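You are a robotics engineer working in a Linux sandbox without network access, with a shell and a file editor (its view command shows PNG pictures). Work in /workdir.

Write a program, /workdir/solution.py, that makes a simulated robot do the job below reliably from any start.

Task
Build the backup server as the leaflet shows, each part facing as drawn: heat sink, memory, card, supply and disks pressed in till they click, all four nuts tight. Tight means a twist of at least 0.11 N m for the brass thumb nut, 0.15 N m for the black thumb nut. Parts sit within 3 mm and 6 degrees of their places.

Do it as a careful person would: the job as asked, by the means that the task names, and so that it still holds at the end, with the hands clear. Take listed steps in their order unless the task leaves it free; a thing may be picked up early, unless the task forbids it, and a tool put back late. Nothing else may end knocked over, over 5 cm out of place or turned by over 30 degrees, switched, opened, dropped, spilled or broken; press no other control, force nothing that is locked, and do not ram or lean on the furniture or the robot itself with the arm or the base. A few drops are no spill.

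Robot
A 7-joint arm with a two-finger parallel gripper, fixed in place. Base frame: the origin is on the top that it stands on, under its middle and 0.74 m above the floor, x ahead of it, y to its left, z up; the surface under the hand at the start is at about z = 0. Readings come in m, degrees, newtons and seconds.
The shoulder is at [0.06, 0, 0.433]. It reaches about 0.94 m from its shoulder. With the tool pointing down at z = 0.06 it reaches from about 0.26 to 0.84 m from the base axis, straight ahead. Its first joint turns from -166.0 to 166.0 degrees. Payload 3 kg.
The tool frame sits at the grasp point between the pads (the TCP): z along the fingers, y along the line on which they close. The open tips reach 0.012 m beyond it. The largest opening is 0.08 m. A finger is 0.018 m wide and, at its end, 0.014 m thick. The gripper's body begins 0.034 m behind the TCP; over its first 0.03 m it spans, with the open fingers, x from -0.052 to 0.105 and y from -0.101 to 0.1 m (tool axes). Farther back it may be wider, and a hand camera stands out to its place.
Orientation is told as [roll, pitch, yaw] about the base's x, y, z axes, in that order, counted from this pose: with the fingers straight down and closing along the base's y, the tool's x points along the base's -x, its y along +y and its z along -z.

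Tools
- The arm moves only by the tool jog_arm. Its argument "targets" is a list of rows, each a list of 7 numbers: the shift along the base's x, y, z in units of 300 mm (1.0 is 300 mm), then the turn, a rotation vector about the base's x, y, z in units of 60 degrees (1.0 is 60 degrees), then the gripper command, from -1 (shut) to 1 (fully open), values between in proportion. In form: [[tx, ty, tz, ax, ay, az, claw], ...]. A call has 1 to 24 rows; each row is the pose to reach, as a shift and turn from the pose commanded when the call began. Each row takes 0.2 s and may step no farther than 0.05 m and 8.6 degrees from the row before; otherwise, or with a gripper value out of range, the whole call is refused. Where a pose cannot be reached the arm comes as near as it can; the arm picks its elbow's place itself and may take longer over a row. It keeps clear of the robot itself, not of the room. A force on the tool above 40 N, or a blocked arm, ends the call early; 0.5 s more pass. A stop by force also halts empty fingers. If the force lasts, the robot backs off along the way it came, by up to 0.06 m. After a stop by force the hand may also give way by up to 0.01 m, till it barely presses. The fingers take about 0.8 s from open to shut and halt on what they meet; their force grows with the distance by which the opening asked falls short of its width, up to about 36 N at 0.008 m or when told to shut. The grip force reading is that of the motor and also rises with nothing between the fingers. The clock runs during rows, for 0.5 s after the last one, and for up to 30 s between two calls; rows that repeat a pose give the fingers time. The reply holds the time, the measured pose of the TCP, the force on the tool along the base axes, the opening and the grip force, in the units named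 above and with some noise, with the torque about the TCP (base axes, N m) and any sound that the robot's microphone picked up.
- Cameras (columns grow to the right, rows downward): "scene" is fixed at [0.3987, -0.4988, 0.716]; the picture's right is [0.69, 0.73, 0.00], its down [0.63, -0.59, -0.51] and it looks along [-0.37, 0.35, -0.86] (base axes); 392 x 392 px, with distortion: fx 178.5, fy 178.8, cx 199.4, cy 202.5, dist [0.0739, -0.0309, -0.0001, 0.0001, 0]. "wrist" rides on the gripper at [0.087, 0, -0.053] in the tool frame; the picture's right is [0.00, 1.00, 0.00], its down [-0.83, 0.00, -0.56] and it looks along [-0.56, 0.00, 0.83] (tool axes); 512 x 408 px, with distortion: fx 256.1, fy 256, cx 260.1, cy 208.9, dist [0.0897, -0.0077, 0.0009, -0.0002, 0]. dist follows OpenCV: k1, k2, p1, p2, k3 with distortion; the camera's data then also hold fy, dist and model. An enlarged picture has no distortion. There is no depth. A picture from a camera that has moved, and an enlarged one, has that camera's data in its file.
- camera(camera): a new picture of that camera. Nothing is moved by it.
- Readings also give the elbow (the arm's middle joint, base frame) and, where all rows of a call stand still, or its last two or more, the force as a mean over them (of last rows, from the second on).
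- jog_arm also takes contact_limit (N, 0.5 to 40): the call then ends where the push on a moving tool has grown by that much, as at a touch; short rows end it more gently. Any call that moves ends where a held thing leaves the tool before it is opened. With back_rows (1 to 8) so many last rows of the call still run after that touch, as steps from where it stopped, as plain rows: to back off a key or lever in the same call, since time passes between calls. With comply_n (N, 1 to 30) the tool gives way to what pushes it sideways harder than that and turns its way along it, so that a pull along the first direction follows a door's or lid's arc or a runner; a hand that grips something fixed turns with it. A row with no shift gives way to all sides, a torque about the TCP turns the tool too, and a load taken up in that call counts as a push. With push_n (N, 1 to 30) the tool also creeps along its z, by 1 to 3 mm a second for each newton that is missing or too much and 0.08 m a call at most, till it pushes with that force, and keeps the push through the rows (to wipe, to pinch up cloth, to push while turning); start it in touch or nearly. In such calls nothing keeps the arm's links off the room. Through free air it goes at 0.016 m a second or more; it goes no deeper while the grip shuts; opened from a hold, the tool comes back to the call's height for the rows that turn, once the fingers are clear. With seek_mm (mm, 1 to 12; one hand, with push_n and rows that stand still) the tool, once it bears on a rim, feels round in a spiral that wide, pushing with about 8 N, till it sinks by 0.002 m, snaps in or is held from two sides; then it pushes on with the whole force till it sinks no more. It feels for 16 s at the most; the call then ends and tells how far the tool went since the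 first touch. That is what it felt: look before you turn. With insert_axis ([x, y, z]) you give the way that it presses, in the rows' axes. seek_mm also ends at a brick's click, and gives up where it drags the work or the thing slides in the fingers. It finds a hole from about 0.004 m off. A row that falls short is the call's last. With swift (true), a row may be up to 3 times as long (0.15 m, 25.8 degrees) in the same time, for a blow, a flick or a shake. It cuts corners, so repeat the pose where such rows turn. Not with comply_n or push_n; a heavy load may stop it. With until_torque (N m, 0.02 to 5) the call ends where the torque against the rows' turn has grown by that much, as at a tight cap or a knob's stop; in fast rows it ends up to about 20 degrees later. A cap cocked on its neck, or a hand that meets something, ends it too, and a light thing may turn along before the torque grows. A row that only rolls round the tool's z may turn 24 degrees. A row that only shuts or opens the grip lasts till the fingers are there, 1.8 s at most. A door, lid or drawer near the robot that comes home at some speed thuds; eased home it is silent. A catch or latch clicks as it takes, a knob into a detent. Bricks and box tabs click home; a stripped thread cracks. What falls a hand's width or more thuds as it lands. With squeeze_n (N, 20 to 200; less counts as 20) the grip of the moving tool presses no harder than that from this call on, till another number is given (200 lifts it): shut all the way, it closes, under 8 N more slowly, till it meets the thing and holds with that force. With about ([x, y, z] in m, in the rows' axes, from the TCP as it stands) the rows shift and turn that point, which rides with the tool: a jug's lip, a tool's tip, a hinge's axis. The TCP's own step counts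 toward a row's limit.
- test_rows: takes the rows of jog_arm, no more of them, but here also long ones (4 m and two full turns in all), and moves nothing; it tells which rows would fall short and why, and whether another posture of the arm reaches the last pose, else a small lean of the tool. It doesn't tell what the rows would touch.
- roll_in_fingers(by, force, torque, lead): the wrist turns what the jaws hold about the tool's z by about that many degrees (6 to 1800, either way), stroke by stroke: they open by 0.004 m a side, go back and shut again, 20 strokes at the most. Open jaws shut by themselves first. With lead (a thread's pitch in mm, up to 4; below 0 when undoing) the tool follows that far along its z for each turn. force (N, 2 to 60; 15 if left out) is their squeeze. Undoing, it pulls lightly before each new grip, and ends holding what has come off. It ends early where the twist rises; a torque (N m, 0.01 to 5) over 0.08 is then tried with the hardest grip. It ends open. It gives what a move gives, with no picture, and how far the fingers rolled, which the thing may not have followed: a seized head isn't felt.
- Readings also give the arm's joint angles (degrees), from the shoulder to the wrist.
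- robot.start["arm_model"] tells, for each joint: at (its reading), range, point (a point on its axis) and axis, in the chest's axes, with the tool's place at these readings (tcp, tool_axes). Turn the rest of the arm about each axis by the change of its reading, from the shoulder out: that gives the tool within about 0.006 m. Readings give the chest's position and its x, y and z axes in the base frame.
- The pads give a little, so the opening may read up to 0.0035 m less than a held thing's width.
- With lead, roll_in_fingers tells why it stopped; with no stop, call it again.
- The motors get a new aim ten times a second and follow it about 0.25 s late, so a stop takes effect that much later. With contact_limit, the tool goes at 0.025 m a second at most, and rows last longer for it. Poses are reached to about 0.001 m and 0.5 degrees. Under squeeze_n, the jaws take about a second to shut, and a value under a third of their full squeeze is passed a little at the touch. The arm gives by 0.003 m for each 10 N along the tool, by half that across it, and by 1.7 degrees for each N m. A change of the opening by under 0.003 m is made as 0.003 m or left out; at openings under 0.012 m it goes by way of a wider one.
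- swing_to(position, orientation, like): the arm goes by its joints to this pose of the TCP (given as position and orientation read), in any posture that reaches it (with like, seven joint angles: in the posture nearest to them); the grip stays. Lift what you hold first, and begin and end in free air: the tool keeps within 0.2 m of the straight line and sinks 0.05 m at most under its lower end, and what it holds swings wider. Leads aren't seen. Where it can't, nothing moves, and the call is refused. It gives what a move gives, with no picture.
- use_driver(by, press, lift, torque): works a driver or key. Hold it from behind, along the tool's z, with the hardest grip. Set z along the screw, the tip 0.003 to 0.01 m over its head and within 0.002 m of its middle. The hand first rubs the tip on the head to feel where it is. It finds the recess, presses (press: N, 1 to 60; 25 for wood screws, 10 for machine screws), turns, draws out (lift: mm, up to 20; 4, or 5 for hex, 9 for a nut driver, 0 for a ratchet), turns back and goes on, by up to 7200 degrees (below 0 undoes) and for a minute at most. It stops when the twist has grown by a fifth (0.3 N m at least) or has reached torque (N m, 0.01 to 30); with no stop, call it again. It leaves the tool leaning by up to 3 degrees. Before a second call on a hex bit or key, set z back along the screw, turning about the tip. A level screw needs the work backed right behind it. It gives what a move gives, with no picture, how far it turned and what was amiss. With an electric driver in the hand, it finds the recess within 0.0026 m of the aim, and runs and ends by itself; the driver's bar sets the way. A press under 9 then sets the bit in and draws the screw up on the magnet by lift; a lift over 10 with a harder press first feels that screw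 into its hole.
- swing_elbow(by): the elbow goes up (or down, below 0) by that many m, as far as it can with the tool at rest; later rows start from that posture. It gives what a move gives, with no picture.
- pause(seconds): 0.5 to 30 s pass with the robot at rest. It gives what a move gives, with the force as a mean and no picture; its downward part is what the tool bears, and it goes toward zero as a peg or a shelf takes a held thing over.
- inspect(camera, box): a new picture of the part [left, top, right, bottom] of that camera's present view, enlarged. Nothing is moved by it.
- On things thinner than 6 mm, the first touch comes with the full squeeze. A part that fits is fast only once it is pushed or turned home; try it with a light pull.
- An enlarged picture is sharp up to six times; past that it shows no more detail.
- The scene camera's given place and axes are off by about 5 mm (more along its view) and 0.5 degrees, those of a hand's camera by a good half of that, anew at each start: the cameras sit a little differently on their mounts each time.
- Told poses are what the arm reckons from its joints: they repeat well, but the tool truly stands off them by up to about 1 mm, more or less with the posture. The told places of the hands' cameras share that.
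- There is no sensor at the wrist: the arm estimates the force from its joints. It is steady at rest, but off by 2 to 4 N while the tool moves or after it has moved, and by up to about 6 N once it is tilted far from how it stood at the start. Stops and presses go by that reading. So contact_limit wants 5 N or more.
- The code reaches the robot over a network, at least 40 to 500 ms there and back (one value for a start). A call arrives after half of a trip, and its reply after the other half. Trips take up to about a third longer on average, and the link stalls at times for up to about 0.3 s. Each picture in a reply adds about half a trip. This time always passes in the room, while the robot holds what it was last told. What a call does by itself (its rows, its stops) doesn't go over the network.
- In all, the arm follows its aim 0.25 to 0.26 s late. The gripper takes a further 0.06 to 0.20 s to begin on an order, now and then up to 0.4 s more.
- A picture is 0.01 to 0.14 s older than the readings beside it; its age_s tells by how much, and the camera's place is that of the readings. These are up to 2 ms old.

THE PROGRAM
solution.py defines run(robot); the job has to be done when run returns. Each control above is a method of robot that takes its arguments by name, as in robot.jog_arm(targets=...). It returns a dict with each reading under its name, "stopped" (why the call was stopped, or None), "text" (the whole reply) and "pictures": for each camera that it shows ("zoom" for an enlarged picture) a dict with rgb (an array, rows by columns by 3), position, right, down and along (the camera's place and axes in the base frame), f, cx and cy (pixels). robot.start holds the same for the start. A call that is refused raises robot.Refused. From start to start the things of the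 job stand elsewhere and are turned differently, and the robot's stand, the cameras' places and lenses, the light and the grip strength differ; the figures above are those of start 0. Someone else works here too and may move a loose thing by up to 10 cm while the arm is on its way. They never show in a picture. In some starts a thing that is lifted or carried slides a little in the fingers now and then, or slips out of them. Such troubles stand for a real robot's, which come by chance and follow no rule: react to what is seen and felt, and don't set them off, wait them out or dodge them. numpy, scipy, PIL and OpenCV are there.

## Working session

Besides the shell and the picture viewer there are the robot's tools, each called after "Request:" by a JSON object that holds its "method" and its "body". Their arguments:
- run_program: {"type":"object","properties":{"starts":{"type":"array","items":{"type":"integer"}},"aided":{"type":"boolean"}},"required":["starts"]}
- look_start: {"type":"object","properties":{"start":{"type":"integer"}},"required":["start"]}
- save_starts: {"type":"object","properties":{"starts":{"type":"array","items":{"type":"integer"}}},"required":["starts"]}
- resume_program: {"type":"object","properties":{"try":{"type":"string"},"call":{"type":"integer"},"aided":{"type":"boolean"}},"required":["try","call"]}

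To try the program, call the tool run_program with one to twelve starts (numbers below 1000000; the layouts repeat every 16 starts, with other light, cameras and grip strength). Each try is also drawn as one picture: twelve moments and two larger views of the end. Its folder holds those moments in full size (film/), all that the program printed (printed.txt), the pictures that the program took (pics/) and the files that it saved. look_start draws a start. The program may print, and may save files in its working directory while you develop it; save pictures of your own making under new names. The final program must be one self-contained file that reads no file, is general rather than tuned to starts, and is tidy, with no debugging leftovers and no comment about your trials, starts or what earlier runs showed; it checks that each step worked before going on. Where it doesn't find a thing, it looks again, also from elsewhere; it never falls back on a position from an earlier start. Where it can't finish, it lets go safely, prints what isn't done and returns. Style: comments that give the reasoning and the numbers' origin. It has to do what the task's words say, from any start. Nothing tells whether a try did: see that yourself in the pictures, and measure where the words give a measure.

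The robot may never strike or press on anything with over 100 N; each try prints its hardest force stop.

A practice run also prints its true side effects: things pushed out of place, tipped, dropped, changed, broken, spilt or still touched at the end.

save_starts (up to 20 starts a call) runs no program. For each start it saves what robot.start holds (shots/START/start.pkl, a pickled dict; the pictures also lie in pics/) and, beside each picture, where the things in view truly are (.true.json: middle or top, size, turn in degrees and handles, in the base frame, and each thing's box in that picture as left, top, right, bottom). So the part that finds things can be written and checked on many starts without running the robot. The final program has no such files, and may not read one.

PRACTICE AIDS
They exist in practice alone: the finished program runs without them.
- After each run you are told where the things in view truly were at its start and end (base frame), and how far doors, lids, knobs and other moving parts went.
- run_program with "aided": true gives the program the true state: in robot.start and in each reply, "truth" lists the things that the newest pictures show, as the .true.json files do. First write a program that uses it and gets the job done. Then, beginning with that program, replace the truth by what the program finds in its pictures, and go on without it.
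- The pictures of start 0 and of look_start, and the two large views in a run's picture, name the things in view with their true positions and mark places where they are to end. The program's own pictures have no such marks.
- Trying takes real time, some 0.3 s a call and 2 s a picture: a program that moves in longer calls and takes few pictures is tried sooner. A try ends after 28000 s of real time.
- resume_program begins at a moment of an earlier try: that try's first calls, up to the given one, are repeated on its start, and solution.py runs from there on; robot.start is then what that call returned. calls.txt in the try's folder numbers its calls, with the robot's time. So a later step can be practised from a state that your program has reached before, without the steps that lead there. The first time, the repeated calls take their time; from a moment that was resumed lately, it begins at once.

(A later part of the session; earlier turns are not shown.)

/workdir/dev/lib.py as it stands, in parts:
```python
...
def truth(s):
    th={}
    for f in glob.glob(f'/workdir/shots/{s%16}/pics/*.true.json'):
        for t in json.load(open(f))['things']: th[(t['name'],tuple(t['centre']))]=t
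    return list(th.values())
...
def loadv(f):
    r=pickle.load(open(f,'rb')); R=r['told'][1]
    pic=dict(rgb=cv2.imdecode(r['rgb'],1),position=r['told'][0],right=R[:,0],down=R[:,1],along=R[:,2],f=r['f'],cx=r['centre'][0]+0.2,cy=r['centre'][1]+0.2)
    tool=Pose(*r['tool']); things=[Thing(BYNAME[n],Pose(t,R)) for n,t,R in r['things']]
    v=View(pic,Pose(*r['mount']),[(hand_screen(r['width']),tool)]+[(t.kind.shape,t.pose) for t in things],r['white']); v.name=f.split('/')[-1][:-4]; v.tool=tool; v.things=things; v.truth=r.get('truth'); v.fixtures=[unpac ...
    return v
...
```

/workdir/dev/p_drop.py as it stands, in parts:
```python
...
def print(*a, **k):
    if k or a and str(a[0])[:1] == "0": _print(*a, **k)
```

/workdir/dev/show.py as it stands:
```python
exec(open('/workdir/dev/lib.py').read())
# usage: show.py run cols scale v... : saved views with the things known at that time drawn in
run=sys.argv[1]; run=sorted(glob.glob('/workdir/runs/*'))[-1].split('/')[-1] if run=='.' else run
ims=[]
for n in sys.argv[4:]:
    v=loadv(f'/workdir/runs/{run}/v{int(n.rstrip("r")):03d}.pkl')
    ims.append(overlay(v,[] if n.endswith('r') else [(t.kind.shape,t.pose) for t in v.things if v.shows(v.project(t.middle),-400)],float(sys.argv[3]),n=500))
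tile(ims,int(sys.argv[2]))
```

```bash
cd /workdir && cat src/30_vision.py
```

```text
# ---------------------------------------------------------------------------------------------------------------------
# Seeing: shapes, pictures, and fitting the one to the other
# ---------------------------------------------------------------------------------------------------------------------

def block(x, y, z, colour=None, is_round=False):
    """A solid in millimetres. Each of x, y, z is a (low, high) pair, or a size about zero."""
    spans = np.array([s if isinstance(s, tuple) else (-s / 2, s / 2) for s in (x, y, z)], float) * MM
    return spans.mean(1), abs(spans[:, 1] - spans[:, 0]) / 2, is_round, colour


def about(middle, size):
    return middle - size / 2, middle + size / 2


def rod(x, y, diameter, z, colour=None):
    return block(about(x, diameter), about(y, diameter), z, colour, True)


def loop(corners):
    """The closed chain of line segments through these points."""
    corners = np.asarray(corners, float)
    return np.stack([corners, np.roll(corners, -1, 0)], 1)


def ring(centre, diameter, axis=2, sides=40, phase=0):
    """A circle or regular polygon drawn on a face, in millimetres."""
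    spoke = np.eye(3)[(axis + 1) % 3] * diameter / 2
    return loop((np.array(centre) + rot(axis, phase + np.arange(sides) * 360 / sides) @ spoke) * MM)


def frame(x, y, z):
    """A rectangle drawn on a level face, in millimetres."""
    centre, half = block(x, y, (z, z))[:2]
    return loop(centre + half * [[1, 1, 0], [-1, 1, 0], [-1, -1, 0], [1, -1, 0]])


class Shape:
    """Blocks and upright rods, with lines drawn on them."""

    CORNERS = np.array(list(itertools.product((-1, 1), repeat=3)))
    EDGES = np.array([(a, b) for a, b in itertools.combinations(CORNERS, 2) if abs(a - b).sum() == 2])

    def __init__(self, solids, lines=()):
        self.centres, self.halves, self.is_round = (np.array([s[i] for s in solids]) for i in range(3))
        self.colours = [s[3] for s in solids]
        lines = list(lines)
        for centre, half, is_round, colour in solids:
            if colour and is_round:
                lines += [ring((centre + end * half * Z) / MM, 2 * half[0] / MM) for end in (-1, 1)]
            elif colour:  # a solid without a colour only hides what is behind it
                lines.append(centre + half * self.EDGES)
        self.lines = np.concatenate(lines + [np.zeros((0, 2, 3))])
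        self.low, self.high = (self.centres - self.halves).min(0), (self.centres + self.halves).max(0)
        self.middle, self.radius = (self.low + self.high) / 2, norm(self.high - self.low) / 2
        self.corners = self.middle + (self.high - self.low) / 2 * self.CORNERS

    def extent(self, direction):
        """How far the shape reaches against and along a direction."""
        square, round_ = self.halves @ abs(direction), self.halves[:, ::2] @ [norm(direction[:2]), abs(direction[2])]
        reach = np.where(self.is_round, round_, square)
        return (self.centres @ direction - reach).min(), (self.centres @ direction + reach).max()

    def outline(self, eye):
        """All line segments, with the flanks of the rods as seen from this point."""
        seen = self.is_round & np.array([bool(c) for c in self.colours])
        centres, halves = self.centres[seen], self.halves[seen]
        away = (eye - centres) * [1, 1, 0]
        spread = np.degrees(np.arccos(np.minimum(halves[:, 0] / np.maximum(norm(away), 1e-6), 1)))
        flanks = [centres + np.einsum("nij,nj->ni", rot(2, side * spread), unit(away)) * halves[:, :1]
                  for side in (1, -1)]
        return np.concatenate([self.lines] + [np.stack([f - halves * Z, f + halves * Z], 1) for f in flanks])

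    def hides(self, eye, points, grown=-0.00015):
        """Which points lie behind a solid, seen from the eye (both in this shape's frame)."""
        halves = np.maximum(self.halves + grown, 0)
        start, way = eye - self.centres, (points - eye)[:, None] + 1e-12
        first, second = (-halves - start) / way, (halves - start) / way
        enter, leave = np.minimum(first, second), np.maximum(first, second)
        a, b = (way[..., :2] ** 2).sum(2), (way[..., :2] * start[:, :2]).sum(2)
        chord = np.sqrt(np.maximum(b * b - a * ((start[:, :2] ** 2).sum(1) - halves[:, 0] ** 2), 0))
        enter = np.maximum(enter.max(2), np.where(self.is_round, (-b - chord) / a, 0))
        leave = np.minimum(leave.min(2), np.where(self.is_round, (-b + chord) / a, 1))
        return (enter < np.minimum(leave, 1)).any(1)


def spaced(lines, spacing):
    """Evenly spaced places along line segments: the segment's index and the share of its length."""
    lengths = norm(lines[:, 1] - lines[:, 0]) + 1e-9
    ends = np.cumsum(lengths)
    places = np.arange(spacing / 2, ends[-1], spacing)
    index = np.searchsorted(ends, places)
    return index, 1 - (ends[index] - places) / lengths[index]


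def along(lines, index, share):
    way = lines[index, 1] - lines[index, 0]
    return lines[index, 0] + share[:, None] * way, unit(way)


# Hue (degrees), saturation and brightness of each material, as seen against the table's own grey in varied light.
ANY_HUE, DIRECTIONS = (-180, 180), 8
COLOURS = {"brass": ((34, 50), (0.4, 1), (0.3, 9)), "yellow": ((44, 54), (0.4, 1), (0.5, 9)),
           "orange": ((14, 27), (0.55, 1), (0.4, 9)), "copper": ((12, 30), (0.5, 1), (0.15, 9)),
           "red": ((-14, 5), (0.35, 1), (0.2, 9)), "green": ((130, 180), (0.25, 1), (0.1, 1)),
           "blue": ((219, 232), (0.5, 1), (0.35, 9)), "black": (ANY_HUE, (0, 0.3), (0, 0.5)),
           "graphite": (ANY_HUE, (0, 0.3), (0, 0.72)), "dark": (ANY_HUE, (0, 0.2), (0, 0.45)), "grey": (ANY_HUE, (0, 0.17), (0.15, 1.2)),
           "steel": (ANY_HUE, (0, 0.2), (0.2, 9)), "pale": (ANY_HUE, (0, 0.18), (0.65, 9)), "tin": (ANY_HUE, (0, 0.24), (0.4, 9)),
           "mat": ((203, 219), (0.25, 0.65), (0.3, 1.3)), "ground": (ANY_HUE, (0, 0.15), (0.5, 9))}
LAYERS = {colour: DIRECTIONS + i for i, colour in enumerate(COLOURS)}


def within(values, limits, softness):
    return np.clip(1 + np.minimum(values - limits[0], limits[1] - values) / softness, 0, 1)


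def table_grey(views):
    """The table fills most of the brighter, colourless part of the pictures."""
    pixels = np.concatenate([view.rgb[::6, ::6].reshape(-1, 3) for view in views]).astype(float)
    light = pixels.mean(1)
    tint = pixels.std(1) / (light + 5)
    bright = light >= np.median(light)
    return np.median(pixels[bright & (tint <= np.percentile(tint[bright], 70))], 0)


class View:
    """A picture without distortion. `screens` lists (shape, pose) pairs that may stand in front of things."""

    def __init__(self, picture, mount, screens=(), white=None):
        axes = Rotation.from_matrix(np.array([picture[name] for name in ("right", "down", "along")]).T).as_matrix()
        self.told = Pose(picture["position"], axes)
        self.camera = self.told @ mount
        self.f, self.centre = picture["f"], np.array([picture["cx"], picture["cy"]]) - 0.2
        self.rgb = picture["rgb"]
        self.size = np.array(self.rgb.shape[1::-1])
        self.screens, self.white, self.maps = list(screens), white, {}
        # The power lifts the edges between the many dark faces. The tensor sums squared slopes over the colours.
        tone = cv2.GaussianBlur(((self.rgb.astype(np.float32) + 8) / 263) ** 0.6, (0, 0), 0.7)
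        du, dv = (cv2.Scharr(tone, -1, *order) / 32 for order in ((1, 0), (0, 1)))
        self.tensor = np.stack([(du * du).sum(2), (du * dv).sum(2), (dv * dv).sum(2)], 2)
        grain = np.sqrt(np.percentile(self.tensor[..., 0] + self.tensor[..., 2], 30))
        self.faint = 0.004 + 2 * grain  # an edge of this slope counts half

    def project(self, points):
        local = (points - self.camera.t) @ self.camera.R
        return local[..., :2] / np.maximum(local[..., 2:], 0.01) * self.f + self.centre

    def shows(self, pixels, margin=3):
        return ((pixels >= margin) & (pixels <= self.size - 1 - margin)).all(-1)

    def slope(self, tensor, normals):
        """The picture's slope across an edge with this normal, less what runs the other way."""
        u, v = normals[..., 0], normals[..., 1]
        across = tensor[..., 0] * u * u + 2 * tensor[..., 1] * u * v + tensor[..., 2] * v * v
        return np.sqrt(np.maximum(across - 4 * (tensor[..., 0] + tensor[..., 2] - across), 0))

    def strength(self, slope):
        return slope ** 2 / (slope ** 2 + self.faint ** 2)

    def clues(self, cell):
        """Maps of how much each edge direction and each plain colour shows within about a cell (pixels) of a place."""
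        if not self.maps:
            angles = np.arange(DIRECTIONS) * np.pi / DIRECTIONS
            edges = [self.strength(self.slope(self.tensor, np.array([-np.sin(a), np.cos(a)], np.float32)) / 2)
                     for a in angles]
            plain = 1 - 0.5 * self.strength(np.sqrt(self.tensor[..., 0] + self.tensor[..., 2]) / 3)
            balanced = cv2.GaussianBlur(((self.rgb + 4.0) / (self.white + 4)).astype(np.float32), (0, 0), 0.7)
            hue, saturation, brightness = cv2.split(cv2.cvtColor(balanced, cv2.COLOR_RGB2HSV))
            colours = [plain * within(wrap(hue - sum(h) / 2) + sum(h) / 2, h, 6) * within(saturation, s, 0.12)
                       * within(brightness, b, 0.15) for h, s, b in COLOURS.values()]
            colours[-1] = np.maximum(*colours[-2:])  # a mat is ground too
            self.maps[1] = (np.stack(edges + colours, 2) * 255).astype(np.uint8)
        cell = int(round(1.4 ** round(math.log(max(cell, 1), 1.4))))  # few sizes, so that the maps can be kept
        if cell not in self.maps:
            pooled = cv2.dilate(self.maps[1], np.ones((cell // 2 * 2 + 1,) * 2, np.uint8))
            self.maps[cell] = np.ascontiguousarray(pooled[::cell // 3 + 1, ::cell // 3 + 1])
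        return self.maps[cell], cell // 3 + 1

    def play_down_known(self):
        """Weakens the edges of known things in the maps, so that a search goes by what is new."""
        maps = self.clues(1)[0]
        known, covered = np.zeros((*maps.shape[:2], DIRECTIONS), np.uint8), np.zeros(maps.shape[:2], np.uint8)
        for shape, pose in self.screens:
            if not len(shape.lines):  # the fingers, the robot's plate and the leaflet: whatever shows on them is known
                for corners in shape.centres[:, None] + shape.halves[:, None] * Shape.CORNERS:
                    cv2.fillConvexPoly(covered, cv2.convexHull(self.project(pose @ corners).astype(np.int32)), 1)
            else:
                points, tangents = along(*self.edge_samples(shape, pose, 3000))
                u, v = np.rint(self.project(pose @ points)).astype(int).T
                normals = self.normals(pose @ points, tangents @ pose.R.T)
                layer = np.rint(np.arctan2(-normals[:, 0], normals[:, 1]) / np.pi * DIRECTIONS).astype(int)
                for turn in (-1, 0, 1):
                    known[v, u, (layer + turn) % DIRECTIONS] = 1
        known |= covered[..., None]
        reach = int(1.5 + 0.001 * self.f / self.camera.t[2])  # the known poses are good to about 1 mm
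        maps[..., :DIRECTIONS] //= 1 + 2 * cv2.dilate(known, np.ones((2 * reach + 1,) * 2, np.uint8))
        self.maps = {1: maps}
        return self

    def in_sight(self, shape, pose, points):
        """Which points of a placed shape this picture shows."""
        seen = self.shows(self.project(pose @ points))
        seen[seen] = ~shape.hides(pose.inv @ self.camera.t, points[seen])
        for screen, place in self.screens:
            if screen is not shape or norm(place.t - pose.t) > 0.006:
                seen[seen] = ~screen.hides(place.inv @ self.camera.t, (place.inv @ pose) @ points[seen])
        return seen

    def cover(self, shape, pose):
        """The share of a shape's edges that is neither out of the picture nor behind something else."""
        points = along(shape.lines, *spaced(shape.lines, norm(shape.lines[:, 1] - shape.lines[:, 0]).sum() / 300))[0]
        return self.in_sight(shape, pose, points).sum() / max((~shape.hides(pose.inv @ self.camera.t, points)).sum(), 1)

    def edge_samples(self, shape, pose, count):
        """About so many places on the shape's edges that are in sight, as `spaced` gives them, and the lines."""
        lines = shape.outline(pose.inv @ self.camera.t)
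        pixel = norm(pose @ shape.middle - self.camera.t) / self.f
        index, share = spaced(lines, max(3 * pixel, norm(lines[:, 1] - lines[:, 0]).sum() / (8 * count)))
        points, tangents = along(lines, index, share)
        # An edge that points at the camera is too short in the picture to tell anything.
        seen = abs((unit(points - pose.inv @ self.camera.t) * tangents).sum(1)) < 0.96
        seen[seen] = self.in_sight(shape, pose, points[seen])
        chosen = np.flatnonzero(seen)
        chosen = chosen[np.linspace(0, len(chosen) - 1, min(count, len(chosen))).astype(int)]
        return lines, index[chosen], share[chosen]

    def normals(self, points, tangents):
        way = unit(self.project(points + tangents * 1e-4) - self.project(points))
        return np.stack([-way[..., 1], way[..., 0]], -1)

    def nearest_edges(self, pixels, normals, reach):
        """For each half pixel within reach along each normal: the offset and strength of the nearest edge."""
        offsets = np.arange(-2 * reach, 2 * reach + 1) / 2
        probes = (pixels[:, None] + normals[:, None] * offsets[:, None]).astype(np.float32)
        slope = self.slope(cv2.remap(self.tensor, probes, None, cv2.INTER_CUBIC), normals[:, None])
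        before, after = np.roll(slope, 1, 1), np.roll(slope, -1, 1)
        peak = (slope > before) & (slope >= after) & (slope > 0.4 * self.faint)
        peak[:, [0, -1]] = False
        exact = offsets + 0.25 * (after - before) / np.maximum(2 * slope - before - after, 1e-9)
        column = np.arange(len(offsets))
        left = np.maximum.accumulate(np.where(peak, column, -999), 1)
        right = np.minimum.accumulate(np.where(peak, column, 999)[:, ::-1], 1)[:, ::-1]
        nearest = np.clip(np.where(column - left <= right - column, left, right), 0, column[-1])
        return (np.take_along_axis(np.where(peak, exact, 999), nearest, 1),
                np.take_along_axis(self.strength(slope) * peak, nearest, 1))


def nudged(pose, pivot, change):
    """A pose shifted (m) and turned (degrees) along and about the axes of a pivot, which is given in its frame."""
    return pose @ pivot @ Pose(change[:3], turn_by(change[3:])) @ pivot.inv


def fit(shape, guess, views, spread, pivot=None, count=400):
    """The pose near a guess at which a shape's edges lie on the pictures' edges, and the share of them that do.

    `spread` tells how far the guess may be off (one sigma): mm along and degrees about the pivot's axes.
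    """
    spread = np.array(spread, float) * [MM, MM, MM, 1, 1, 1]
    pivot = pivot or Pose(shape.middle)
    random = np.random.default_rng(0)
    change, share = np.zeros(6), 0.0  # in units of the spread
    for scatter, tries, widths in ((1, 600, (4, 3, 2, 1.5, 1)), (0.2, 60, (2, 1.5, 1, 0.8)), (0, 1, (1, 0.8, 0.8))):
        pose = nudged(guess, pivot, change * spread)
        steps = [nudged(guess, pivot, (change + 0.01 * e) * spread) for e in np.eye(6)]
        samples = []
        for view in views:
            points, tangents = along(*view.edge_samples(shape, pose, count // len(views)))
            if len(points):
                pixels, normals = view.project(pose @ points), view.normals(pose @ points, tangents @ pose.R.T)
                rates = np.stack([((view.project(p @ points) - pixels) * normals).sum(1) / 0.01 for p in steps], 1)
                samples.append((view, pixels, normals, rates))
        if sum(len(s[1]) for s in samples) < 12:
            return guess, 0.0
        rates = np.concatenate([s[3] for s in samples])
        reach = int(np.clip(3 * scatter * np.percentile(norm(rates), 80), 0, 70)) + 4
        offset, strength = map(np.concatenate, zip(*(v.nearest_edges(p, n, reach) for v, p, n, _ in samples)))
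        row = np.arange(len(rates))
        products = (rates[:, :, None] * rates[:, None]).reshape(-1, 36)

        def match(moves, width):
            expected = moves @ rates.T
            column = np.clip(np.rint(2 * (expected + reach)).astype(int), 0, 4 * reach)
            found = offset[row, column]
            return found, strength[row, column] * np.exp(-0.5 * ((found - expected) / width) ** 2)

        # Thin walls give many parallel edges to lock on wrongly, so many starts compete and the worse half drops out.
        moves = random.normal(0, 1, (tries, 6)) * scatter * np.linspace(0, 1.5, tries)[:, None] ** 0.5
        trust = 150 / max(len(rates), 60)  # neighbouring samples err together: all count as some 40 at half a pixel
        for width in widths:
            for _ in range(2):
                found, weight = match(moves, width)
                weight = weight * trust / width ** 2
                moves = np.linalg.solve((weight @ products).reshape(-1, 6, 6) + np.eye(6),
                                        ((weight * found) @ rates - change)[..., None])[..., 0]
            shares = match(moves, min(width, 1.5))[1].mean(1)
            order = np.argsort(0.004 * norm(change + moves) ** 2 - shares)[:len(moves) // 2 + 1]
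            moves, share = moves[order], shares[order[0]]
        change = change + moves[0]
    return nudged(guess, pivot, change * spread).squared(), share


def calibrate(shape, guess, views):
    """How the camera truly sits on its mount, and the pose of a shape that stands flat, from views with many yaws."""
    sightings = []
    for view in views:
        own, share = fit(shape, guess, [view], (4, 4, 3, 0.4, 0.4, 0.7), count=600)
        points, tangents = along(*view.edge_samples(shape, own, 150))
        if share > 0.4 and len(points) > 100:
            sightings.append((view, points, view.project(own @ points), view.normals(own @ points, tangents @ own.R.T)))
    if len(sightings) < 3:
        raise Trouble("saw the chassis too seldom to set up the camera")
    # The mount is off by some 3 mm and 0.3 degrees; the shape's height and slant are those of the table.
    spread = np.array([3 * MM] * 3 + [0.4] * 3 + [10 * MM, 10 * MM, 0.02 * MM, 0.01, 0.01, 3])

    def unpack(x):
        x = x * spread
        return Pose(x[:3], turn_by(x[3:6])), nudged(Pose(guess.t * [1, 1, 0], rot(2, guess.yaw)), Pose(), x[6:])

    def misses(x):
        mount, pose = unpack(x)
        result = [x]
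        for view, points, pixels, normals in sightings:
            view.camera = view.told @ mount
            result.append(((view.project(pose @ points) - pixels) * normals).sum(1))
        return np.concatenate(result)

    return unpack(least_squares(misses, np.zeros(12), loss="soft_l1").x)


class Sketch:
    """A shape in one way of resting, boiled down to sample points for a quick search over a wide area.

    There are three groups of samples: edges, faces in the shape's most telling colour, and its other faces together
    with the bare ground around it. A place is a row of x, y, the height of the underside, yaw, and tips about x and y.
    """

    SECTORS, SLANTS = 12, np.array([0, 20, 38, 55])  # the directions for which it is known what is in sight

    def __init__(self, shape, key_colour, turn):
        self.shape, self.key_layer = shape, LAYERS[key_colour]
        self.rest = Pose(-turn @ shape.middle, turn)
        half = abs(self.rest @ shape.corners).max(0)
        self.middle, self.radius = half * Z, norm(half[:2])
        random = np.random.default_rng(0)
        eyes = [self.rest.inv @ (rot(2, 360 * i / self.SECTORS) @ rot(1, slant) @ Z * 0.4)
                for slant in self.SLANTS for i in range(self.SECTORS)]

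        def group(points, extras):
            """The points most often in sight, in random order, with their tangents or layers and their sight table."""
            sight = np.array([~shape.hides(eye, points) for eye in eyes])
            often = sight.mean(0)
            chosen = np.argsort(-np.log(random.random(len(points))) / (often ** 2 + 1e-9))[:120]
            chosen = chosen[often[chosen] > 0.05]
            return self.rest @ points[chosen], extras[chosen], sight[:, chosen]

        def on_faces(colour):
            solids = random.choice([i for i, c in enumerate(shape.colours) if c == colour], 250)
            halves = shape.halves[solids]
            areas = np.cumsum(halves.prod(1)[:, None] / halves * (1 + 8 * abs(turn[2])), 1)  # tops are lit best
            axis = (random.random((250, 1)) * areas[:, 2:] > areas).sum(1)
            spot = random.uniform(-0.65, 0.65, (250, 3))
            spot[np.arange(250), axis] = random.choice(SIDES, 250)
            flank = shape.is_round[solids] & (axis < 2)
            spot[flank, :2] = unit(spot[flank, :2])
            return shape.centres[solids] + spot * halves

        lines = shape.outline(eyes[0])
        points, tangents = along(lines, *spaced(lines, norm(lines[:, 1] - lines[:, 0]).sum() / 500))
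        others = sorted(set(shape.colours) - {None, key_colour})
        border = frame(2 * half[0] / MM + 16, 2 * half[1] / MM + 16, -half[2] / MM)
        ground = self.rest.inv @ along(border, random.integers(0, 4, 250), random.random(250))[0]
        layers = np.repeat([LAYERS[colour] for colour in others + ["ground"]], 250)
        self.groups = [group(points, tangents @ turn.T), group(on_faces(key_colour), np.full(250, self.key_layer)),
                       group(np.concatenate([on_faces(colour) for colour in others] + [ground]), layers)]

    @staticmethod
    def turns(places):
        return rot(0, places[..., 4]) @ rot(1, places[..., 5]) @ rot(2, places[..., 3])

    def pose(self, place):
        return Pose(place[:3] + self.middle, self.turns(place)) @ self.rest

    def promising(self, spots, views):
        """Those of the spots (x, y and level) near which some picture shows both an edge and the key colour."""
        wanted = np.zeros(len(spots), bool)
        for view in views:
            pixels = view.project(spots + 1.5 * self.middle)
            inside = np.flatnonzero(view.shows(pixels, 0))
            maps, stride = view.clues(2 * self.radius * view.f / view.camera.t[2])
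            near = maps[tuple((pixels[inside, ::-1] // stride).astype(int).T)]
            wanted[inside] |= (near[:, self.key_layer] > 110) & (near[:, :DIRECTIONS].max(1) > 128)
        return spots[wanted]

    def rate(self, places, views, tolerance, count, fallen):
        """How well the pictures agree at each place, from 0 to 1. A fallen part may lie on anything."""
        totals, counts = np.zeros((2, 3, len(places)))
        middles, turns = places[:, :3] + self.middle, self.turns(places).astype(np.float32)
        for view in views:
            margin = -0.6 * self.shape.radius * view.f / norm(view.camera.t - middles)[:, None]
            inside = np.flatnonzero(view.shows(view.project(middles), margin))
            if not len(inside):
                continue
            maps, stride = view.clues(tolerance * view.f / np.median(norm(view.camera.t - middles[inside])))
            for rows in np.array_split(inside, len(inside) * count // 40000 + 1):
                towards = unit(np.einsum("nji,nj->ni", turns[rows], view.camera.t - middles[rows]))
                sector = np.rint(np.arctan2(towards[:, 1], towards[:, 0]) / 2 / np.pi * self.SECTORS).astype(int)
                slant = np.searchsorted((self.SLANTS[1:] + self.SLANTS[:-1]) / 2, np.degrees(np.arccos(towards[:, 2])))
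                direction = slant * self.SECTORS + sector % self.SECTORS
                # In the camera's frame, with the coordinate as the first index.
                axes = np.tensordot(view.camera.R.astype(np.float32), turns[rows], (0, 1))
                origins = (view.camera.inv @ middles[rows]).T[..., None].astype(np.float32)
                for i, (points, extras, sight) in enumerate(self.groups):
                    used = slice(count if i == 0 else count // 2)
                    x, y, z = axes @ points[used].T.astype(np.float32) + origins
                    x, y, layer = x / np.maximum(z, 0.01), y / np.maximum(z, 0.01), extras[used]
                    if i == 0:
                        dx, dy, dz = axes @ extras[used].T.astype(np.float32)
                        angle = np.arctan2(dy - y * dz, dx - x * dz)
                        layer = (angle * (DIRECTIONS / np.pi) + (DIRECTIONS + 0.5)).astype(np.int32) % DIRECTIONS
                    u, v = ((w * (view.f / stride) + float(c / stride + 1.5)).astype(np.int32) - 1
                            for w, c in zip((x, y), view.centre))
                    seen = sight[direction, used] & (u >= 0) & (u < maps.shape[1]) & (v >= 0) & (v < maps.shape[0])
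                    values = maps.take((v * maps.shape[1] + u) * maps.shape[2] + layer, mode="clip")
                    totals[i, rows] += (values * seen).sum(1) / 255
                    counts[i, rows] += seen.sum(1)
        edges, key, around = totals / (counts + 0.05 * count)  # what is hardly in any picture must not score by luck
        return edges ** 0.6 * (key * (0.5 + 0.5 * around)) ** 0.3 if fallen else np.cbrt(edges * key * around)

    def search(self, views, spots, heights, period, most, fallen=False):
        """The best distinct places. `spots` gives the (x, y) to try for a grid step; the grid is refined at random.
        A fallen part may also be tipped, and between the heights."""
        random = np.random.default_rng(0)
        step = np.clip(self.radius / 8, 0.005, 0.012)
        yaws = np.linspace(0, period, max(round(np.radians(period) * self.radius / step), 1), endpoint=False)
        steps = np.array([step, step, 0.02 * fallen, period / len(yaws), 22 * fallen, 22 * fallen])

        def best(places, tolerance, count, keep):
            return places[np.argsort(-self.rate(places, views, tolerance, count, fallen))[:keep]]

        ground, places = spots(step), []
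        for level in np.unique(np.round(np.array(heights) / 0.02) * 0.02 + 0.004):
            near = self.promising(np.c_[ground, np.full(len(ground), level)], views)
            layer = np.c_[np.repeat(near, len(yaws), 0), np.tile(yaws, len(near)), np.zeros((len(near) * len(yaws), 2))]
            for tip in (0, 20) if fallen else (0,):
                layer[:, 4:] = random.normal(0, tip, (len(layer), 2))
                places.append(best(layer, 1.6 * step, 12, len(layer) // 8 + 3000))
        places = best(np.concatenate(places), 1.6 * step, 40, 3000 if fallen else 1500)
        if not fallen:
            places = np.concatenate([places[abs(places[:, 2] - z) < 0.0125] * [1, 1, 0, 1, 1, 1] + np.pad(z * Z, (0, 3))
                                     for z in heights])
        while steps[0] > 0.0016 and len(places):
            steps = steps * 0.7
            children = places + random.normal(0, 0.4, (11, *places.shape)) * steps
            places = best(np.r_[places, children.reshape(-1, 6)], 1.5 * steps[0], 50 if steps[0] > 0.0025 else 120, None)
            # Only a few of each neighbourhood go on, so that one good find does not crowd out the others.
            cells = np.floor(places[:, :4] / [0.012, 0.012, 1, 30]).astype(int) @ [1, 1000, 0, 1000000]
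            order = np.argsort(cells, kind="stable")
            rank = np.arange(len(order)) - np.searchsorted(cells[order], cells[order])
            places = places[np.sort(order[rank < (24 if fallen else 8)])[:500]]
        found = []
        while len(places) and len(found) < most:
            found.append(places[0])
            turned = abs(wrap(places[:, 3] - places[0, 3], period or 1)) > 25
            places = places[(norm(places[:, :2] - places[0, :2]) > max(0.006, self.radius / 3)) | turned]
        return found
```

```bash
cd /workdir && cat src/40_parts.py | sed -n '1,158p' | cut -c1-170 | grep -v "^\s*$" | head -150; sed -n '/^STEP 11/,/^STEP 15/p' runs/038_start5/log.txt | grep -vE "^swing|^    " | cut -c1-130 | head -70
```

```text
# ---------------------------------------------------------------------------------------------------------------------
# The kit. Sizes are measured from close pictures, to about 0.1 mm. Each part's origin is the middle of its underside,
# and its axes are those of the chassis when it faces as the leaflet draws it: x towards the disks, y to the supply.
# ---------------------------------------------------------------------------------------------------------------------
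FLOOR, STANDOFF, BOARD_TOP, SHOULDER_OF_POST = 8, 15, 3, 108.7
BOARD_PLACE = (-82, -35)
HOLES = ((-53, -50), (53, 44))  # in the board; the studs stand under them
STUD_TOP, POST_TOP = 30, 131
SOCKET, CHIPSET, CARD_SLOT, MEMORY_SLOTS = (32, -30), (-17, -9), (-52, -4), ((-16, 28), (-16, 51))
SUPPLY_PLACE, FAN_PLACES, POSTS = (-85, 73), ((12, -50), (12, 50)), ((76, -90), (76, 90))
BAYS = [(100, 26 * (i - 2.5)) for i in range(6)]
DISK_ORDER = ("blue", "orange", "blue", "blue", "orange", "blue")
def pockets(places, length, width, z, colour):
    """Solids and lines of pockets. Their rims are flat for 1.65 mm and then slope inwards, to lead a part in."""
    return ([block(about(x, length), about(y, width), z, colour) for x, y in places],
            [frame(about(x, length - 3.3), about(y, width - 3.3), z[1]) for x, y in places])
def assembled(*groups):
    return Shape(*([item for group in groups for item in group[i]] for i in range(2)))
def chassis_shape():
    x, y = (-155, 155), (-110.6, 108)
    walls = [block(span, y, (0, 22), "steel") for span in ((-155, -152.3), (152.3, 155))]
    walls += [block(x, span, (0, 22), "steel") for span in ((-110.6, -107.9), (105.3, 108))]
    solids, lines = walls + [block(x, y, (0, FLOOR))], [frame((-152.3, 152.3), (-107.9, 105.3), FLOOR)]
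    for hole in itertools.product(*zip(*HOLES)):
        place = np.add(BOARD_PLACE, hole)
        solids.append(rod(*place, 11.2, (FLOOR, STANDOFF), "brass"))
        if hole in HOLES:
            solids.append(rod(*place, 4.9, (STANDOFF, STUD_TOP - 1.6), "steel"))
    for place in POSTS:
        solids += [rod(*place, 10.4, (FLOOR, SHOULDER_OF_POST)),
                   rod(*place, 6, (SHOULDER_OF_POST, POST_TOP - 1.7), "steel")]
        top = ring((*place, SHOULDER_OF_POST), 12.1, sides=6, phase=30)
        lines += [top, np.stack([top[:, 0], top[:, 0] * [1, 1, 0] + FLOOR * MM * Z], 1)]
    return assembled((solids, lines), pockets([SUPPLY_PLACE], 117.3, 51.3, (FLOOR, 22), "steel"),
                     pockets(FAN_PLACES, 22.2, 57.2, (FLOOR, 32), "black"),
                     pockets(BAYS, 79, 21.1, (FLOOR, 63), "dark"))
def board_shape():
    x, y = SOCKET
    solids = [block(130, 125, (0, BOARD_TOP), "green"),
              block(about(CHIPSET[0], 22), about(CHIPSET[1], 22), (BOARD_TOP, 23), "black"),
              block(about(x, 13.6), about(y, 13.6), (BOARD_TOP, 3.2), "dark"),
              block(about(x, 35.4), about(y, 35.4), (BOARD_TOP, 3.1), "brass")]
    for a in SIDES:
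        solids += [block(about(x + a * 19.8, 1.8), about(y, 41.4), (BOARD_TOP, 6), "pale"),
                   block(about(x, 41.4), about(y + a * 19.8, 1.8), (BOARD_TOP, 6), "pale")]
        for b in SIDES:  # the corner brackets that take the heat sink
            solids += [block(about(x + a * 25.8, 1.6), about(y + b * 21.1, 11), (BOARD_TOP, 15), "black"),
                       block(about(x + a * 21.1, 11), about(y + b * 25.8, 1.6), (BOARD_TOP, 15), "black")]
    return assembled((solids, [ring((*hole, BOARD_TOP), 6.8) for hole in HOLES]),
                     pockets([CARD_SLOT], 10.55, 51.25, (BOARD_TOP, 10), "pale"),
                     pockets(MEMORY_SLOTS, 75.2, 10.55, (BOARD_TOP, 10), "blue"))
def disk_shape(colour):
    label = [loop(np.array([[-29.5, -5.9, 13.3], [29.5, -5.9, 13.3], [29.5, -5.9, 86.7], [-29.5, -5.9, 86.7]]) * MM)]
    return Shape([block(69.7, 11.8, (0, 94.8), "steel"), block(69.7, 11.8, (94.8, 100), colour),
                  block((3.2, 32.6), 9.6, (100, 119.6), colour), block(71, 13, (0, 20))], label)
def nut_shape(head, neck, neck_height, bore, colour):
    top = neck_height + 10
    return Shape([rod(0, 0, head, (neck_height, top), colour), rod(0, 0, neck, (0, neck_height), colour)],
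                 [ring((0, 0, z), bore) for z in (0, top)])
RESTS = {"upright": np.eye(3), "on +x": rot(1, 90), "on -x": rot(1, -90), "on +y": rot(0, -90), "on -y": rot(0, 90),
         "upside down": rot(1, 180)}
class Kind:
    """A sort of part: its looks, its bulk, the turn after which it is the same again, and how many the kit has."""
    def __init__(self, name, colour, shape, hull, period, count=1):
        self.name, self.colour, self.shape, self.hull = name, colour, shape, Boxes.of(hull)
        self.period, self.count = period, count
        # Nuts are round, and they come lying any way up.
        self.rests = ["upright", "on +x", "upside down"] if period == 0 else list(RESTS)
        self.usual_rests = self.rests if period == 0 else ["upright"]
    def rest_at(self, pose):
        """The way of resting that a pose comes nearest to."""
        return max(RESTS, key=lambda rest: RESTS[rest][2] @ pose.R[2])
    def colour_in(self, rest):
        """The most telling colour: the supply's label and the processor's lid may be out of sight."""
        hidden = self is SUPPLY and rest != "upright" or self is PROCESSOR and rest == "upside down"
        return self.shape.colours[0] if hidden else self.colour
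def span(place, length, width, low, high):
    return *about(place[0], length), *about(place[1], width), low, high
MIDDLE = (0, 0)
CHASSIS = Kind("chassis", "dark", chassis_shape(),
               [(-155, 155, -111, 108, 0, FLOOR), (-155, -152, -111, 108, 0, 22), (152, 155, -111, 108, 0, 22),
                (-155, 155, -111, -108, 0, 22), (-155, 155, 105, 108, 0, 22), (60.5, 139.5, -76, 76, 0, 63),
                span(SUPPLY_PLACE, 117, 51, 0, 22)] + [span(p, 22, 57, 0, 32) for p in FAN_PLACES]
               + [span(p, 11, 11, 0, SHOULDER_OF_POST) for p in POSTS] + [span(p, 6, 6, 0, POST_TOP) for p in POSTS]
               + [span(np.add(BOARD_PLACE, h), 5, 5, 0, STUD_TOP) for h in HOLES], 360)
BOARD = Kind("mainboard", "green", board_shape(),
             [span(MIDDLE, 130, 125, 0, BOARD_TOP), span(CHIPSET, 22, 22, 0, 23), span(CARD_SLOT, 10.5, 51, 0, 10),
              span(SOCKET, 41, 41, 0, BOARD_TOP)] + [span(p, 75, 10.5, 0, 10) for p in MEMORY_SLOTS]
             + [span(np.add(SOCKET, (a * 21, b * 21)), 11, 11, 0, 15) for a in SIDES for b in SIDES], 360)
BRASS_NUT = Kind("brass thumb nut", "brass", nut_shape(19, 12.8, 12.1, 5.5, "brass"), [span(MIDDLE, 17.5, 17.5, 12, 22), span(MIDDLE, 12.8, 12.8, 0, 12)], 0, 2)
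PROCESSOR = Kind("processor", "tin", Shape([block(33.8, 33.8, (0, 1.5), "green"), block(32.3, 32.3, (1.5, 6), "tin")]),
                 [span(MIDDLE, 34, 34, 0, 6)], 90)
HEAT_SINK = Kind("heat sink", "copper", Shape([block(45.8, 45.7, (0, 5.5), "copper")]
                                    + [block(46, about(4.04 * (i - 5.5), 1.75), (5.5, 32), "copper") for i in range(12)]),
                 [span(MIDDLE, 46, 46, 0, 32)], 180)
MEMORY = Kind("memory module", "green", Shape([block(68, 1.6, (0, 30), "green"), block(69, 4, (0, 7))]
                                     + [block(about(16 * (i - 1.5), 12), 3.7, (11, 27.1), "black") for i in range(4)]),
              [span(MIDDLE, 68, 3.7, 0, 30)], 180, 2)
CARD = Kind("card", "red", Shape([block(1.65, 44, (0, 46.1), "red"), block(13.8, (-21.8, -3.1), (28.3, 43.9), "steel"),
                           block(3.7, (0, 16.1), (14.2, 31.1), "black"), block(4, 45, (0, 7))]),
            [span(MIDDLE, 3.7, 44, 0, 46), (-7, 7, -22, -3, 28, 44)], 360)
SUPPLY = Kind("power supply", "yellow", Shape([block(109.2, 43.3, (0, 39.8), "black"),
                                     block((-49.7, 5.7), 32.2, (39.8, 39.9), "yellow")]),
              [span(MIDDLE, 110, 44, 0, 40)], 360)
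FAN = Kind("fan", "grey", Shape([block(15.1, 50, (0, 50.1), "grey"), block(16, 51, (0, 9))], [ring((x, 0, 25.1), 45.8, 0) for x in (-7.5, 7.5)]),
           [span(MIDDLE, 15, 50, 0, 50)], 180, 2)
DISKS = {colour: Kind(colour + " disk", colour, disk_shape(colour), [span(MIDDLE, 70, 12, 0, 100), (3, 33, -5, 5, 100, 120)],
                      360, DISK_ORDER.count(colour)) for colour in ("orange", "blue")}
BAR = Kind("clamp bar", "yellow", Shape([block(16, 202.2, (0, 9.6), "yellow")], [ring((0, y, 9.6), 7.7) for y in (-90, 90)]),
           [span(MIDDLE, 16, 202, 0, 10)], 180)
BLACK_NUT = Kind("black thumb nut", "graphite", nut_shape(24, 14, 8.1, 6.6, "graphite"), [span(MIDDLE, 22, 22, 8, 18), span(MIDDLE, 14, 14, 0, 8)], 0, 2)
def fixture(length, width, z, is_pocket=False):
    """A mat, or a stand or pocket on one."""
    solids, rim = pockets([MIDDLE], length, width, z, "mat")
    return Kind("fixture", "mat", Shape(solids, rim * is_pocket), [span(MIDDLE, length, width, *z)], 180)
# What keeps a part upright on its mat, in the part's frame.
HOLDERS = {PROCESSOR: fixture(24, 24, (-8, 0)), MEMORY: fixture(76, 11.5, (0, 8), True),
           CARD: fixture(11.5, 52, (0, 8), True), FAN: fixture(23, 58.3, (0, 10), True),
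           **dict.fromkeys(DISKS.values(), fixture(78.3, 20.3, (0, 22), True))}
# The leaflet is an A3 sheet that leans back at 60 degrees, 8 mm up from where its plane meets the table.
LEAFLET_SLOPE = Pose(R=rot(0, 60)) @ at(0, 8, 0)
LEAFLET_FRAMES = [frame(420, (0, 297), 0), frame(402, (8, 94), 0), frame(402, (95, 182), 0), frame((-122, -41), (8, 182), 0)]
LEAFLET = Kind("leaflet", "pale", Shape([block(420, (4, 5), (0, 1))], [LEAFLET_SLOPE @ f for f in LEAFLET_FRAMES]), [], 360)
LEAFLET.hull = Boxes.join([Boxes.of([(-212, 212, 0, 299, -150, 0)]).placed(LEAFLET_SLOPE), Boxes.of([(-212, 212, 3, 160, 0, 8)])])
LEAFLET_SHEET = Shape([block(420, (0, 297), (-2, 0))])
LEAFLET_GROUND = Boxes.of([(-212, 212, 0, 400, 0, 8)])  # covered by it, or out of reach behind it
# Large things come first, so that small ones are not mistaken for details of them.
KINDS = [BOARD, SUPPLY, BAR, *DISKS.values(), HEAT_SINK, CARD, MEMORY, FAN, PROCESSOR, BRASS_NUT, BLACK_NUT]
STEP 11 blue disk True 13
choose blue disk 5.45 cost 0.42 width 69.70 lean 0 yaw -4 17
  examine ['v068'] blue disk [0.81, 0.8, 0.47, 0.79, 0.46, 0.8, 0.45, 0.45, 0.39, 0.43, 0.4, 0.43] [ 437.66 -380.22    7.8 ] -90 0
pick blue disk off plan [ 0.03 -0.45 -0.34] [-0.02  0.   -0.03]
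  gripped 69.80 [0.06 0.49 0.1 ]
DROP 234 [ 428.5 -413.   202.7]
TROUBLE 235 forced drop
 hunch v069 blue disk 0.56 [ 473. -406.   36.] -91 77
  closer v077 2 0.71 [ 471. -406.   27.] -91 67 True
  examine ['v077', 'v078'] blue disk [0.6, 0.6, 0.31, 0.31, 0.31, 0.31, 0.41, 0.4, 0.11, 0.12, 0.11, 0.13] [ 526.17 -406.93    3.4
choose blue disk 1.59 cost 3.08 width 29.40 lean -84 yaw 179 1446
  examine ['v077', 'v078', 'v079'] blue disk [0.59, 0.59, 0.04, 0.09, 0.04, 0.08, 0.35, 0.35, 0.04, 0.06, 0.04, 0.07] [ 526.59 -40
pick blue disk off plan [-0.06  0.09 -0.27] [ 0.05 -0.5  -0.09]
TROUBLE 269 the fingers met something beside the blue disk
choose blue disk 1.54 cost 3.28 width 69.70 lean -84 yaw 179 1435
  examine ['v077', 'v078', 'v080'] blue disk [0.54, 0.54, 0.03, 0.06, 0.03, 0.06, 0.32, 0.33, 0.04, 0.05, 0.04, 0.06] [ 526.73 -40
pick blue disk off plan [-0.36 -0.2  -0.86] [ 1.24 -0.68 -0.48]
  gripped 69.80 [ 0.17 -0.36  0.01]
  load v081 0.67 [-0.82  2.3  -0.5 ] [1.33 0.71 1.48]
  lowered [-0.4   0.03  0.31] [-0.3  1.3  0.7]
choose blue disk 0.74 cost 2.84 width 71.00 lean -52 yaw -180 743
  examine ['v082'] blue disk [0.83, 0.83, 0.79, 0.78, 0.42, 0.42, 0.4, 0.4] [426.03 333.53  13.54] -91 90.00
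pick blue disk off plan [ 1.02  0.04 -0.38] [-0.08  0.3  -0.36]
  gripped 69.80 [-0.21 -0.17  0.35]
  rough v083 [0.81, 0.81, 0.81] [-0.15 -0.64 -0.19] [ 0.72  0.82 -0.17]
  load v084 0.51 [0.01 0.12 0.5 ] [ 0.06 -0.1  -0.43]
  slid 0.57 [-0.35  1.05  1.63] [1.33 0.14 1.48]
  slid 0.57 [-0.36  1.03  1.6 ] [1.29 0.15 1.45]
  slid 0.58 [-0.39  1.14  1.66] [1.43 0.17 1.56]
  lowered [-0.3  -0.16  0.65] [0.3 0.8 0.8]
choose blue disk 5.49 cost 0.42 width 69.70 lean 0 yaw 176 17
  examine ['v085'] blue disk [0.75, 0.75, 0.71, 0.71, 0.32, 0.32, 0.31, 0.31] [ 437.24 -380.38    7.85] -91 0.10
pick blue disk off plan [-0.54 -0.34 -0.95] [-0.09 -0.28 -0.66]
  gripped 69.80 [-0.39 -0.44  0.55]
  load v086 0.75 [ 0.1  -1.08  0.26] [-0.79 -0.24  0.36]
  base v087 0.66 0.66 [-0.69  0.41 -0.14] [ 0.05 -0.08 -0.19]
  lowered [0.75 0.51 1.63] [ 1.7  0.8 -1.3]
  pushed 12 [0.82 0.59 1.13] [ 1.49  0.9  10.12] 
  pushed 20 [0.89 0.55 0.03] [ 0.76  0.48 16.15] heard: snap
  seated v088 0.74 [ 0.11 -0.73 -0.18] [-0.19  0.44  0.17]
== checkpoint 11 382 cpu 126.66 t 570.50 MB 406
STEP 12 orange disk True 23
choose orange disk 5.45 cost 0.20 width 69.70 lean 0 yaw -4 18
  examine ['v089'] orange disk [0.69, 0.69, 0.5, 0.68, 0.5, 0.67, 0.43, 0.43, 0.41, 0.4, 0.41, 0.41] [ 345.68 -275.04    7.98] -90
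pick orange disk off plan [ 0.61 -0.12 -0.09] [ 0.   -0.01  0.19]
  gripped 70.10 [-0.35 -0.06 -0.08]
DROP 410 [ 380.2 -389.7  267.2]
TROUBLE 411 forced drop
choose orange disk 5.57 cost 0.20 width 69.70 lean 0 yaw -4 11
  examine ['v114'] orange disk [0.73, 0.74, 0.47, 0.73, 0.47, 0.72, 0.45, 0.44, 0.4, 0.42, 0.39, 0.42] [ 390.96 -380.47    7.73] -
pick orange disk off plan [-0.54 -0.58 -0.31] [ 0.   -0.01  0.02]
  gripped 70.10 [-0.23 -0.16 -0.13]
  load v115 0.77 [0.4  0.1  0.41] [ 0.22 -0.02 -0.08]
  base v116 0.63 0.63 [-0.02 -0.55  0.37] [ 0.13  0.02 -0.05]
  lowered [ 0.31 -0.67  1.17] [ 2.4  0.6 -0.9]
  pushed 12 [ 0.4  -0.83  0.87] [2.45 0.69 9.71] 
  pushed 20 [ 0.21  0.13 -0.53] [ 1.68  1.01 16.27] heard: snap
  seated v117 0.71 [ 0.17 -0.02 -0.2 ] [-0.09 -0.05  0.34]
== checkpoint 12 494 cpu 179.96 t 764.20 MB 406
STEP 13 blue disk True 11
choose blue disk 5.37 cost 0.20 width 69.70 lean 0 yaw -4 18
  examine ['v118'] blue disk [0.72, 0.73, 0.45, 0.7, 0.47, 0.71, 0.45, 0.45, 0.42, 0.43, 0.42, 0.44] [ 346.33 -380.27    7.84] -90
pick blue disk off plan [ 1.05 -0.37 -0.09] [-0.01 -0.   -0.05]
  gripped 70.10 [0.8  0.14 0.36]
DROP 516 [ 346.6 -379.8  176.4]
TROUBLE 517 forced drop
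 hunch v119 blue disk 0.76 [ 346. -380.   68.] -90 0
  closer v127 2 0.73 [ 346. -380.   68.] -90 0 True
  examine ['v127', 'v128'] blue disk [0.69, 0.69, 0.48, 0.67, 0.48, 0.67, 0.57, 0.57, 0.47, 0.56, 0.47, 0.56] [ 345.93 -380.15    
choose blue disk 5.35 cost 0.20 width 69.70 lean 0 yaw -4 20
```

```bash
cd /workdir && export OPENBLAS_NUM_THREADS=1 && python3 dev/show.py 038_start5 4 0.62 90r 91r 92r 93r 94r 95r 96r 97r 98r 99r 100r 101r && cat dev/t_fallen.py
```

```text
exec(open('/workdir/dev/lib.py').read())
# usage: t_fallen.py run kind first,first,... : the fallen search on saved groups of four quarter views
run,kind=sys.argv[1],BYNAME[sys.argv[2]]
views=[loadv(f'/workdir/runs/{run}/v{int(f)+i:03d}.pkl') for f in sys.argv[3].split(',') for i in range(4)]
N=int(sys.argv[4]) if sys.argv[4:] else 1; s=offline_scene(views[0]); s.leaflet=load_state(run,'s').leaflet
for v in views: v.screens.append((LEAFLET_SHEET,s.leaflet.pose@LEAFLET_SLOPE))
t0=time.time()
for v in views: v.play_down_known()
t1=time.time(); c=views[0].camera; centre=c.t-c.R[:,2]*c.t[2]/c.R[2,2]
found=s.candidates(kind,views,s.free_spots(centre,0.2,True),True); print('t',round(t1-t0),round(time.time()-t1))
for p,pose in found[:6]: th=Thing(kind,pose); print(round(p,2),(th.middle/MM).round(1),round(pose.yaw),round(pose.tilt),s.has_room(th))
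ims=[overlay(v,[(kind.shape,p) for _,p in found[:N]],0.75,n=150) for v in views if any(v.shows(v.project(p@kind.shape.middle)) for _,p in found[:N])]
if ims: tile(ims,4)
```

View /tmp/m.png

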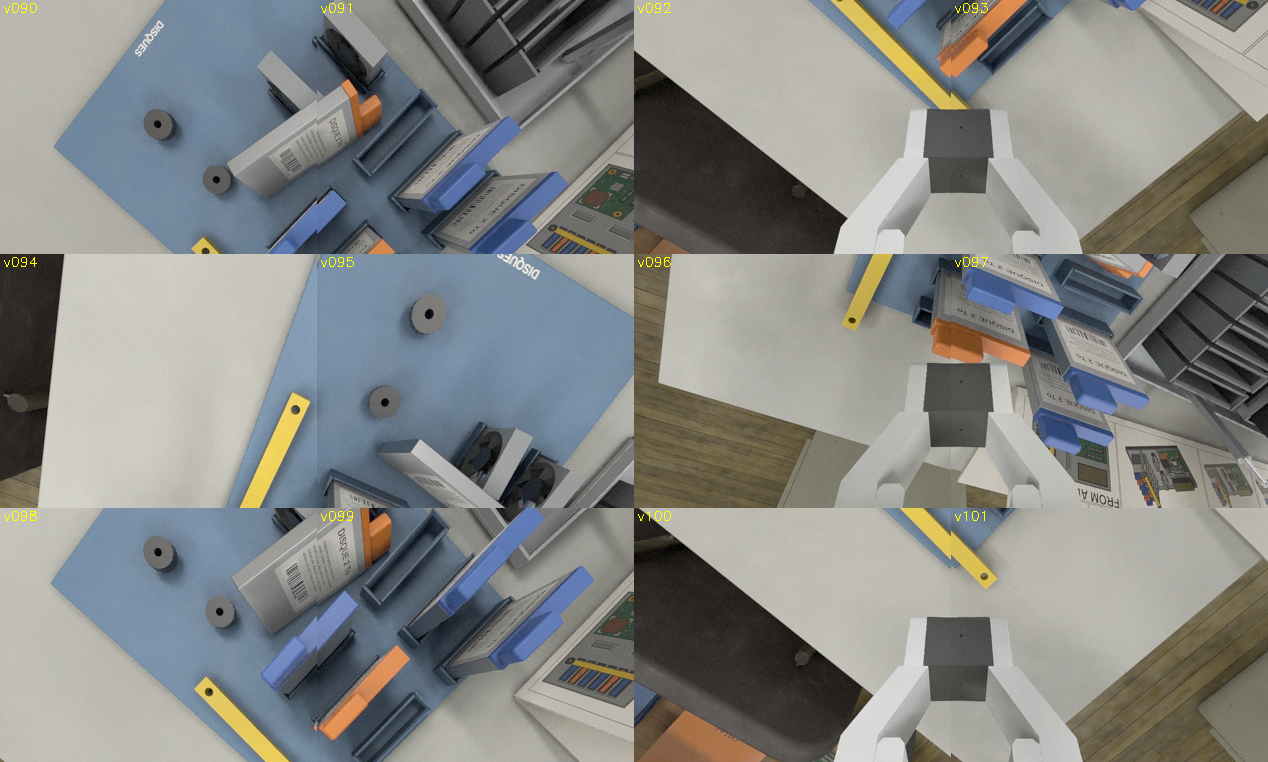

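```bash
cd /workdir && export OPENBLAS_NUM_THREADS=1 && cat > /tmp/a.py <<'E'
exec(open('/workdir/dev/lib.py').read())
v=loadv('/workdir/runs/038_start5/v091.pkl')
for t in (v.truth['things'] if isinstance(v.truth,dict) else v.truth):
    if t['name']=='hard disk': print(t); 
E
python3 /tmp/a.py | cut -c1-600 | head -8; python3 dev/t_fallen.py 038_start5 "orange disk" 90,94 3
```

```text
{'name': 'hard disk', 'centre': [0.391, -0.275, 0.068], 'size': [0.07, 0.012, 0.12], 'yaw': -90.0, 'tilt': 0, 'foot_top_z': [0.008, 0.128]}
{'name': 'hard disk', 'centre': [0.303, -0.327, 0.043], 'size': [0.07, 0.012, 0.12], 'yaw': -12.0, 'tilt': 90, 'foot_top_z': [0.008, 0.078]}
{'name': 'hard disk', 'centre': [0.437, -0.275, 0.068], 'size': [0.07, 0.012, 0.12], 'yaw': -90.0, 'tilt': 0, 'foot_top_z': [0.008, 0.128]}
t 1 19
0.46 [ 314.7 -324.1   38.3] -11 95 True
0.43 [ 320.7 -331.8   41. ] -25 97 True
0.39 [ 312.6 -316.5   52.6] 84 151 True
0.36 [ 300.3 -346.2   62.6] 82 122 True
0.35 [ 304.2 -316.9   51.3] -64 112 True
0.35 [ 301.2 -341.9   63.4] 80 138 True
```

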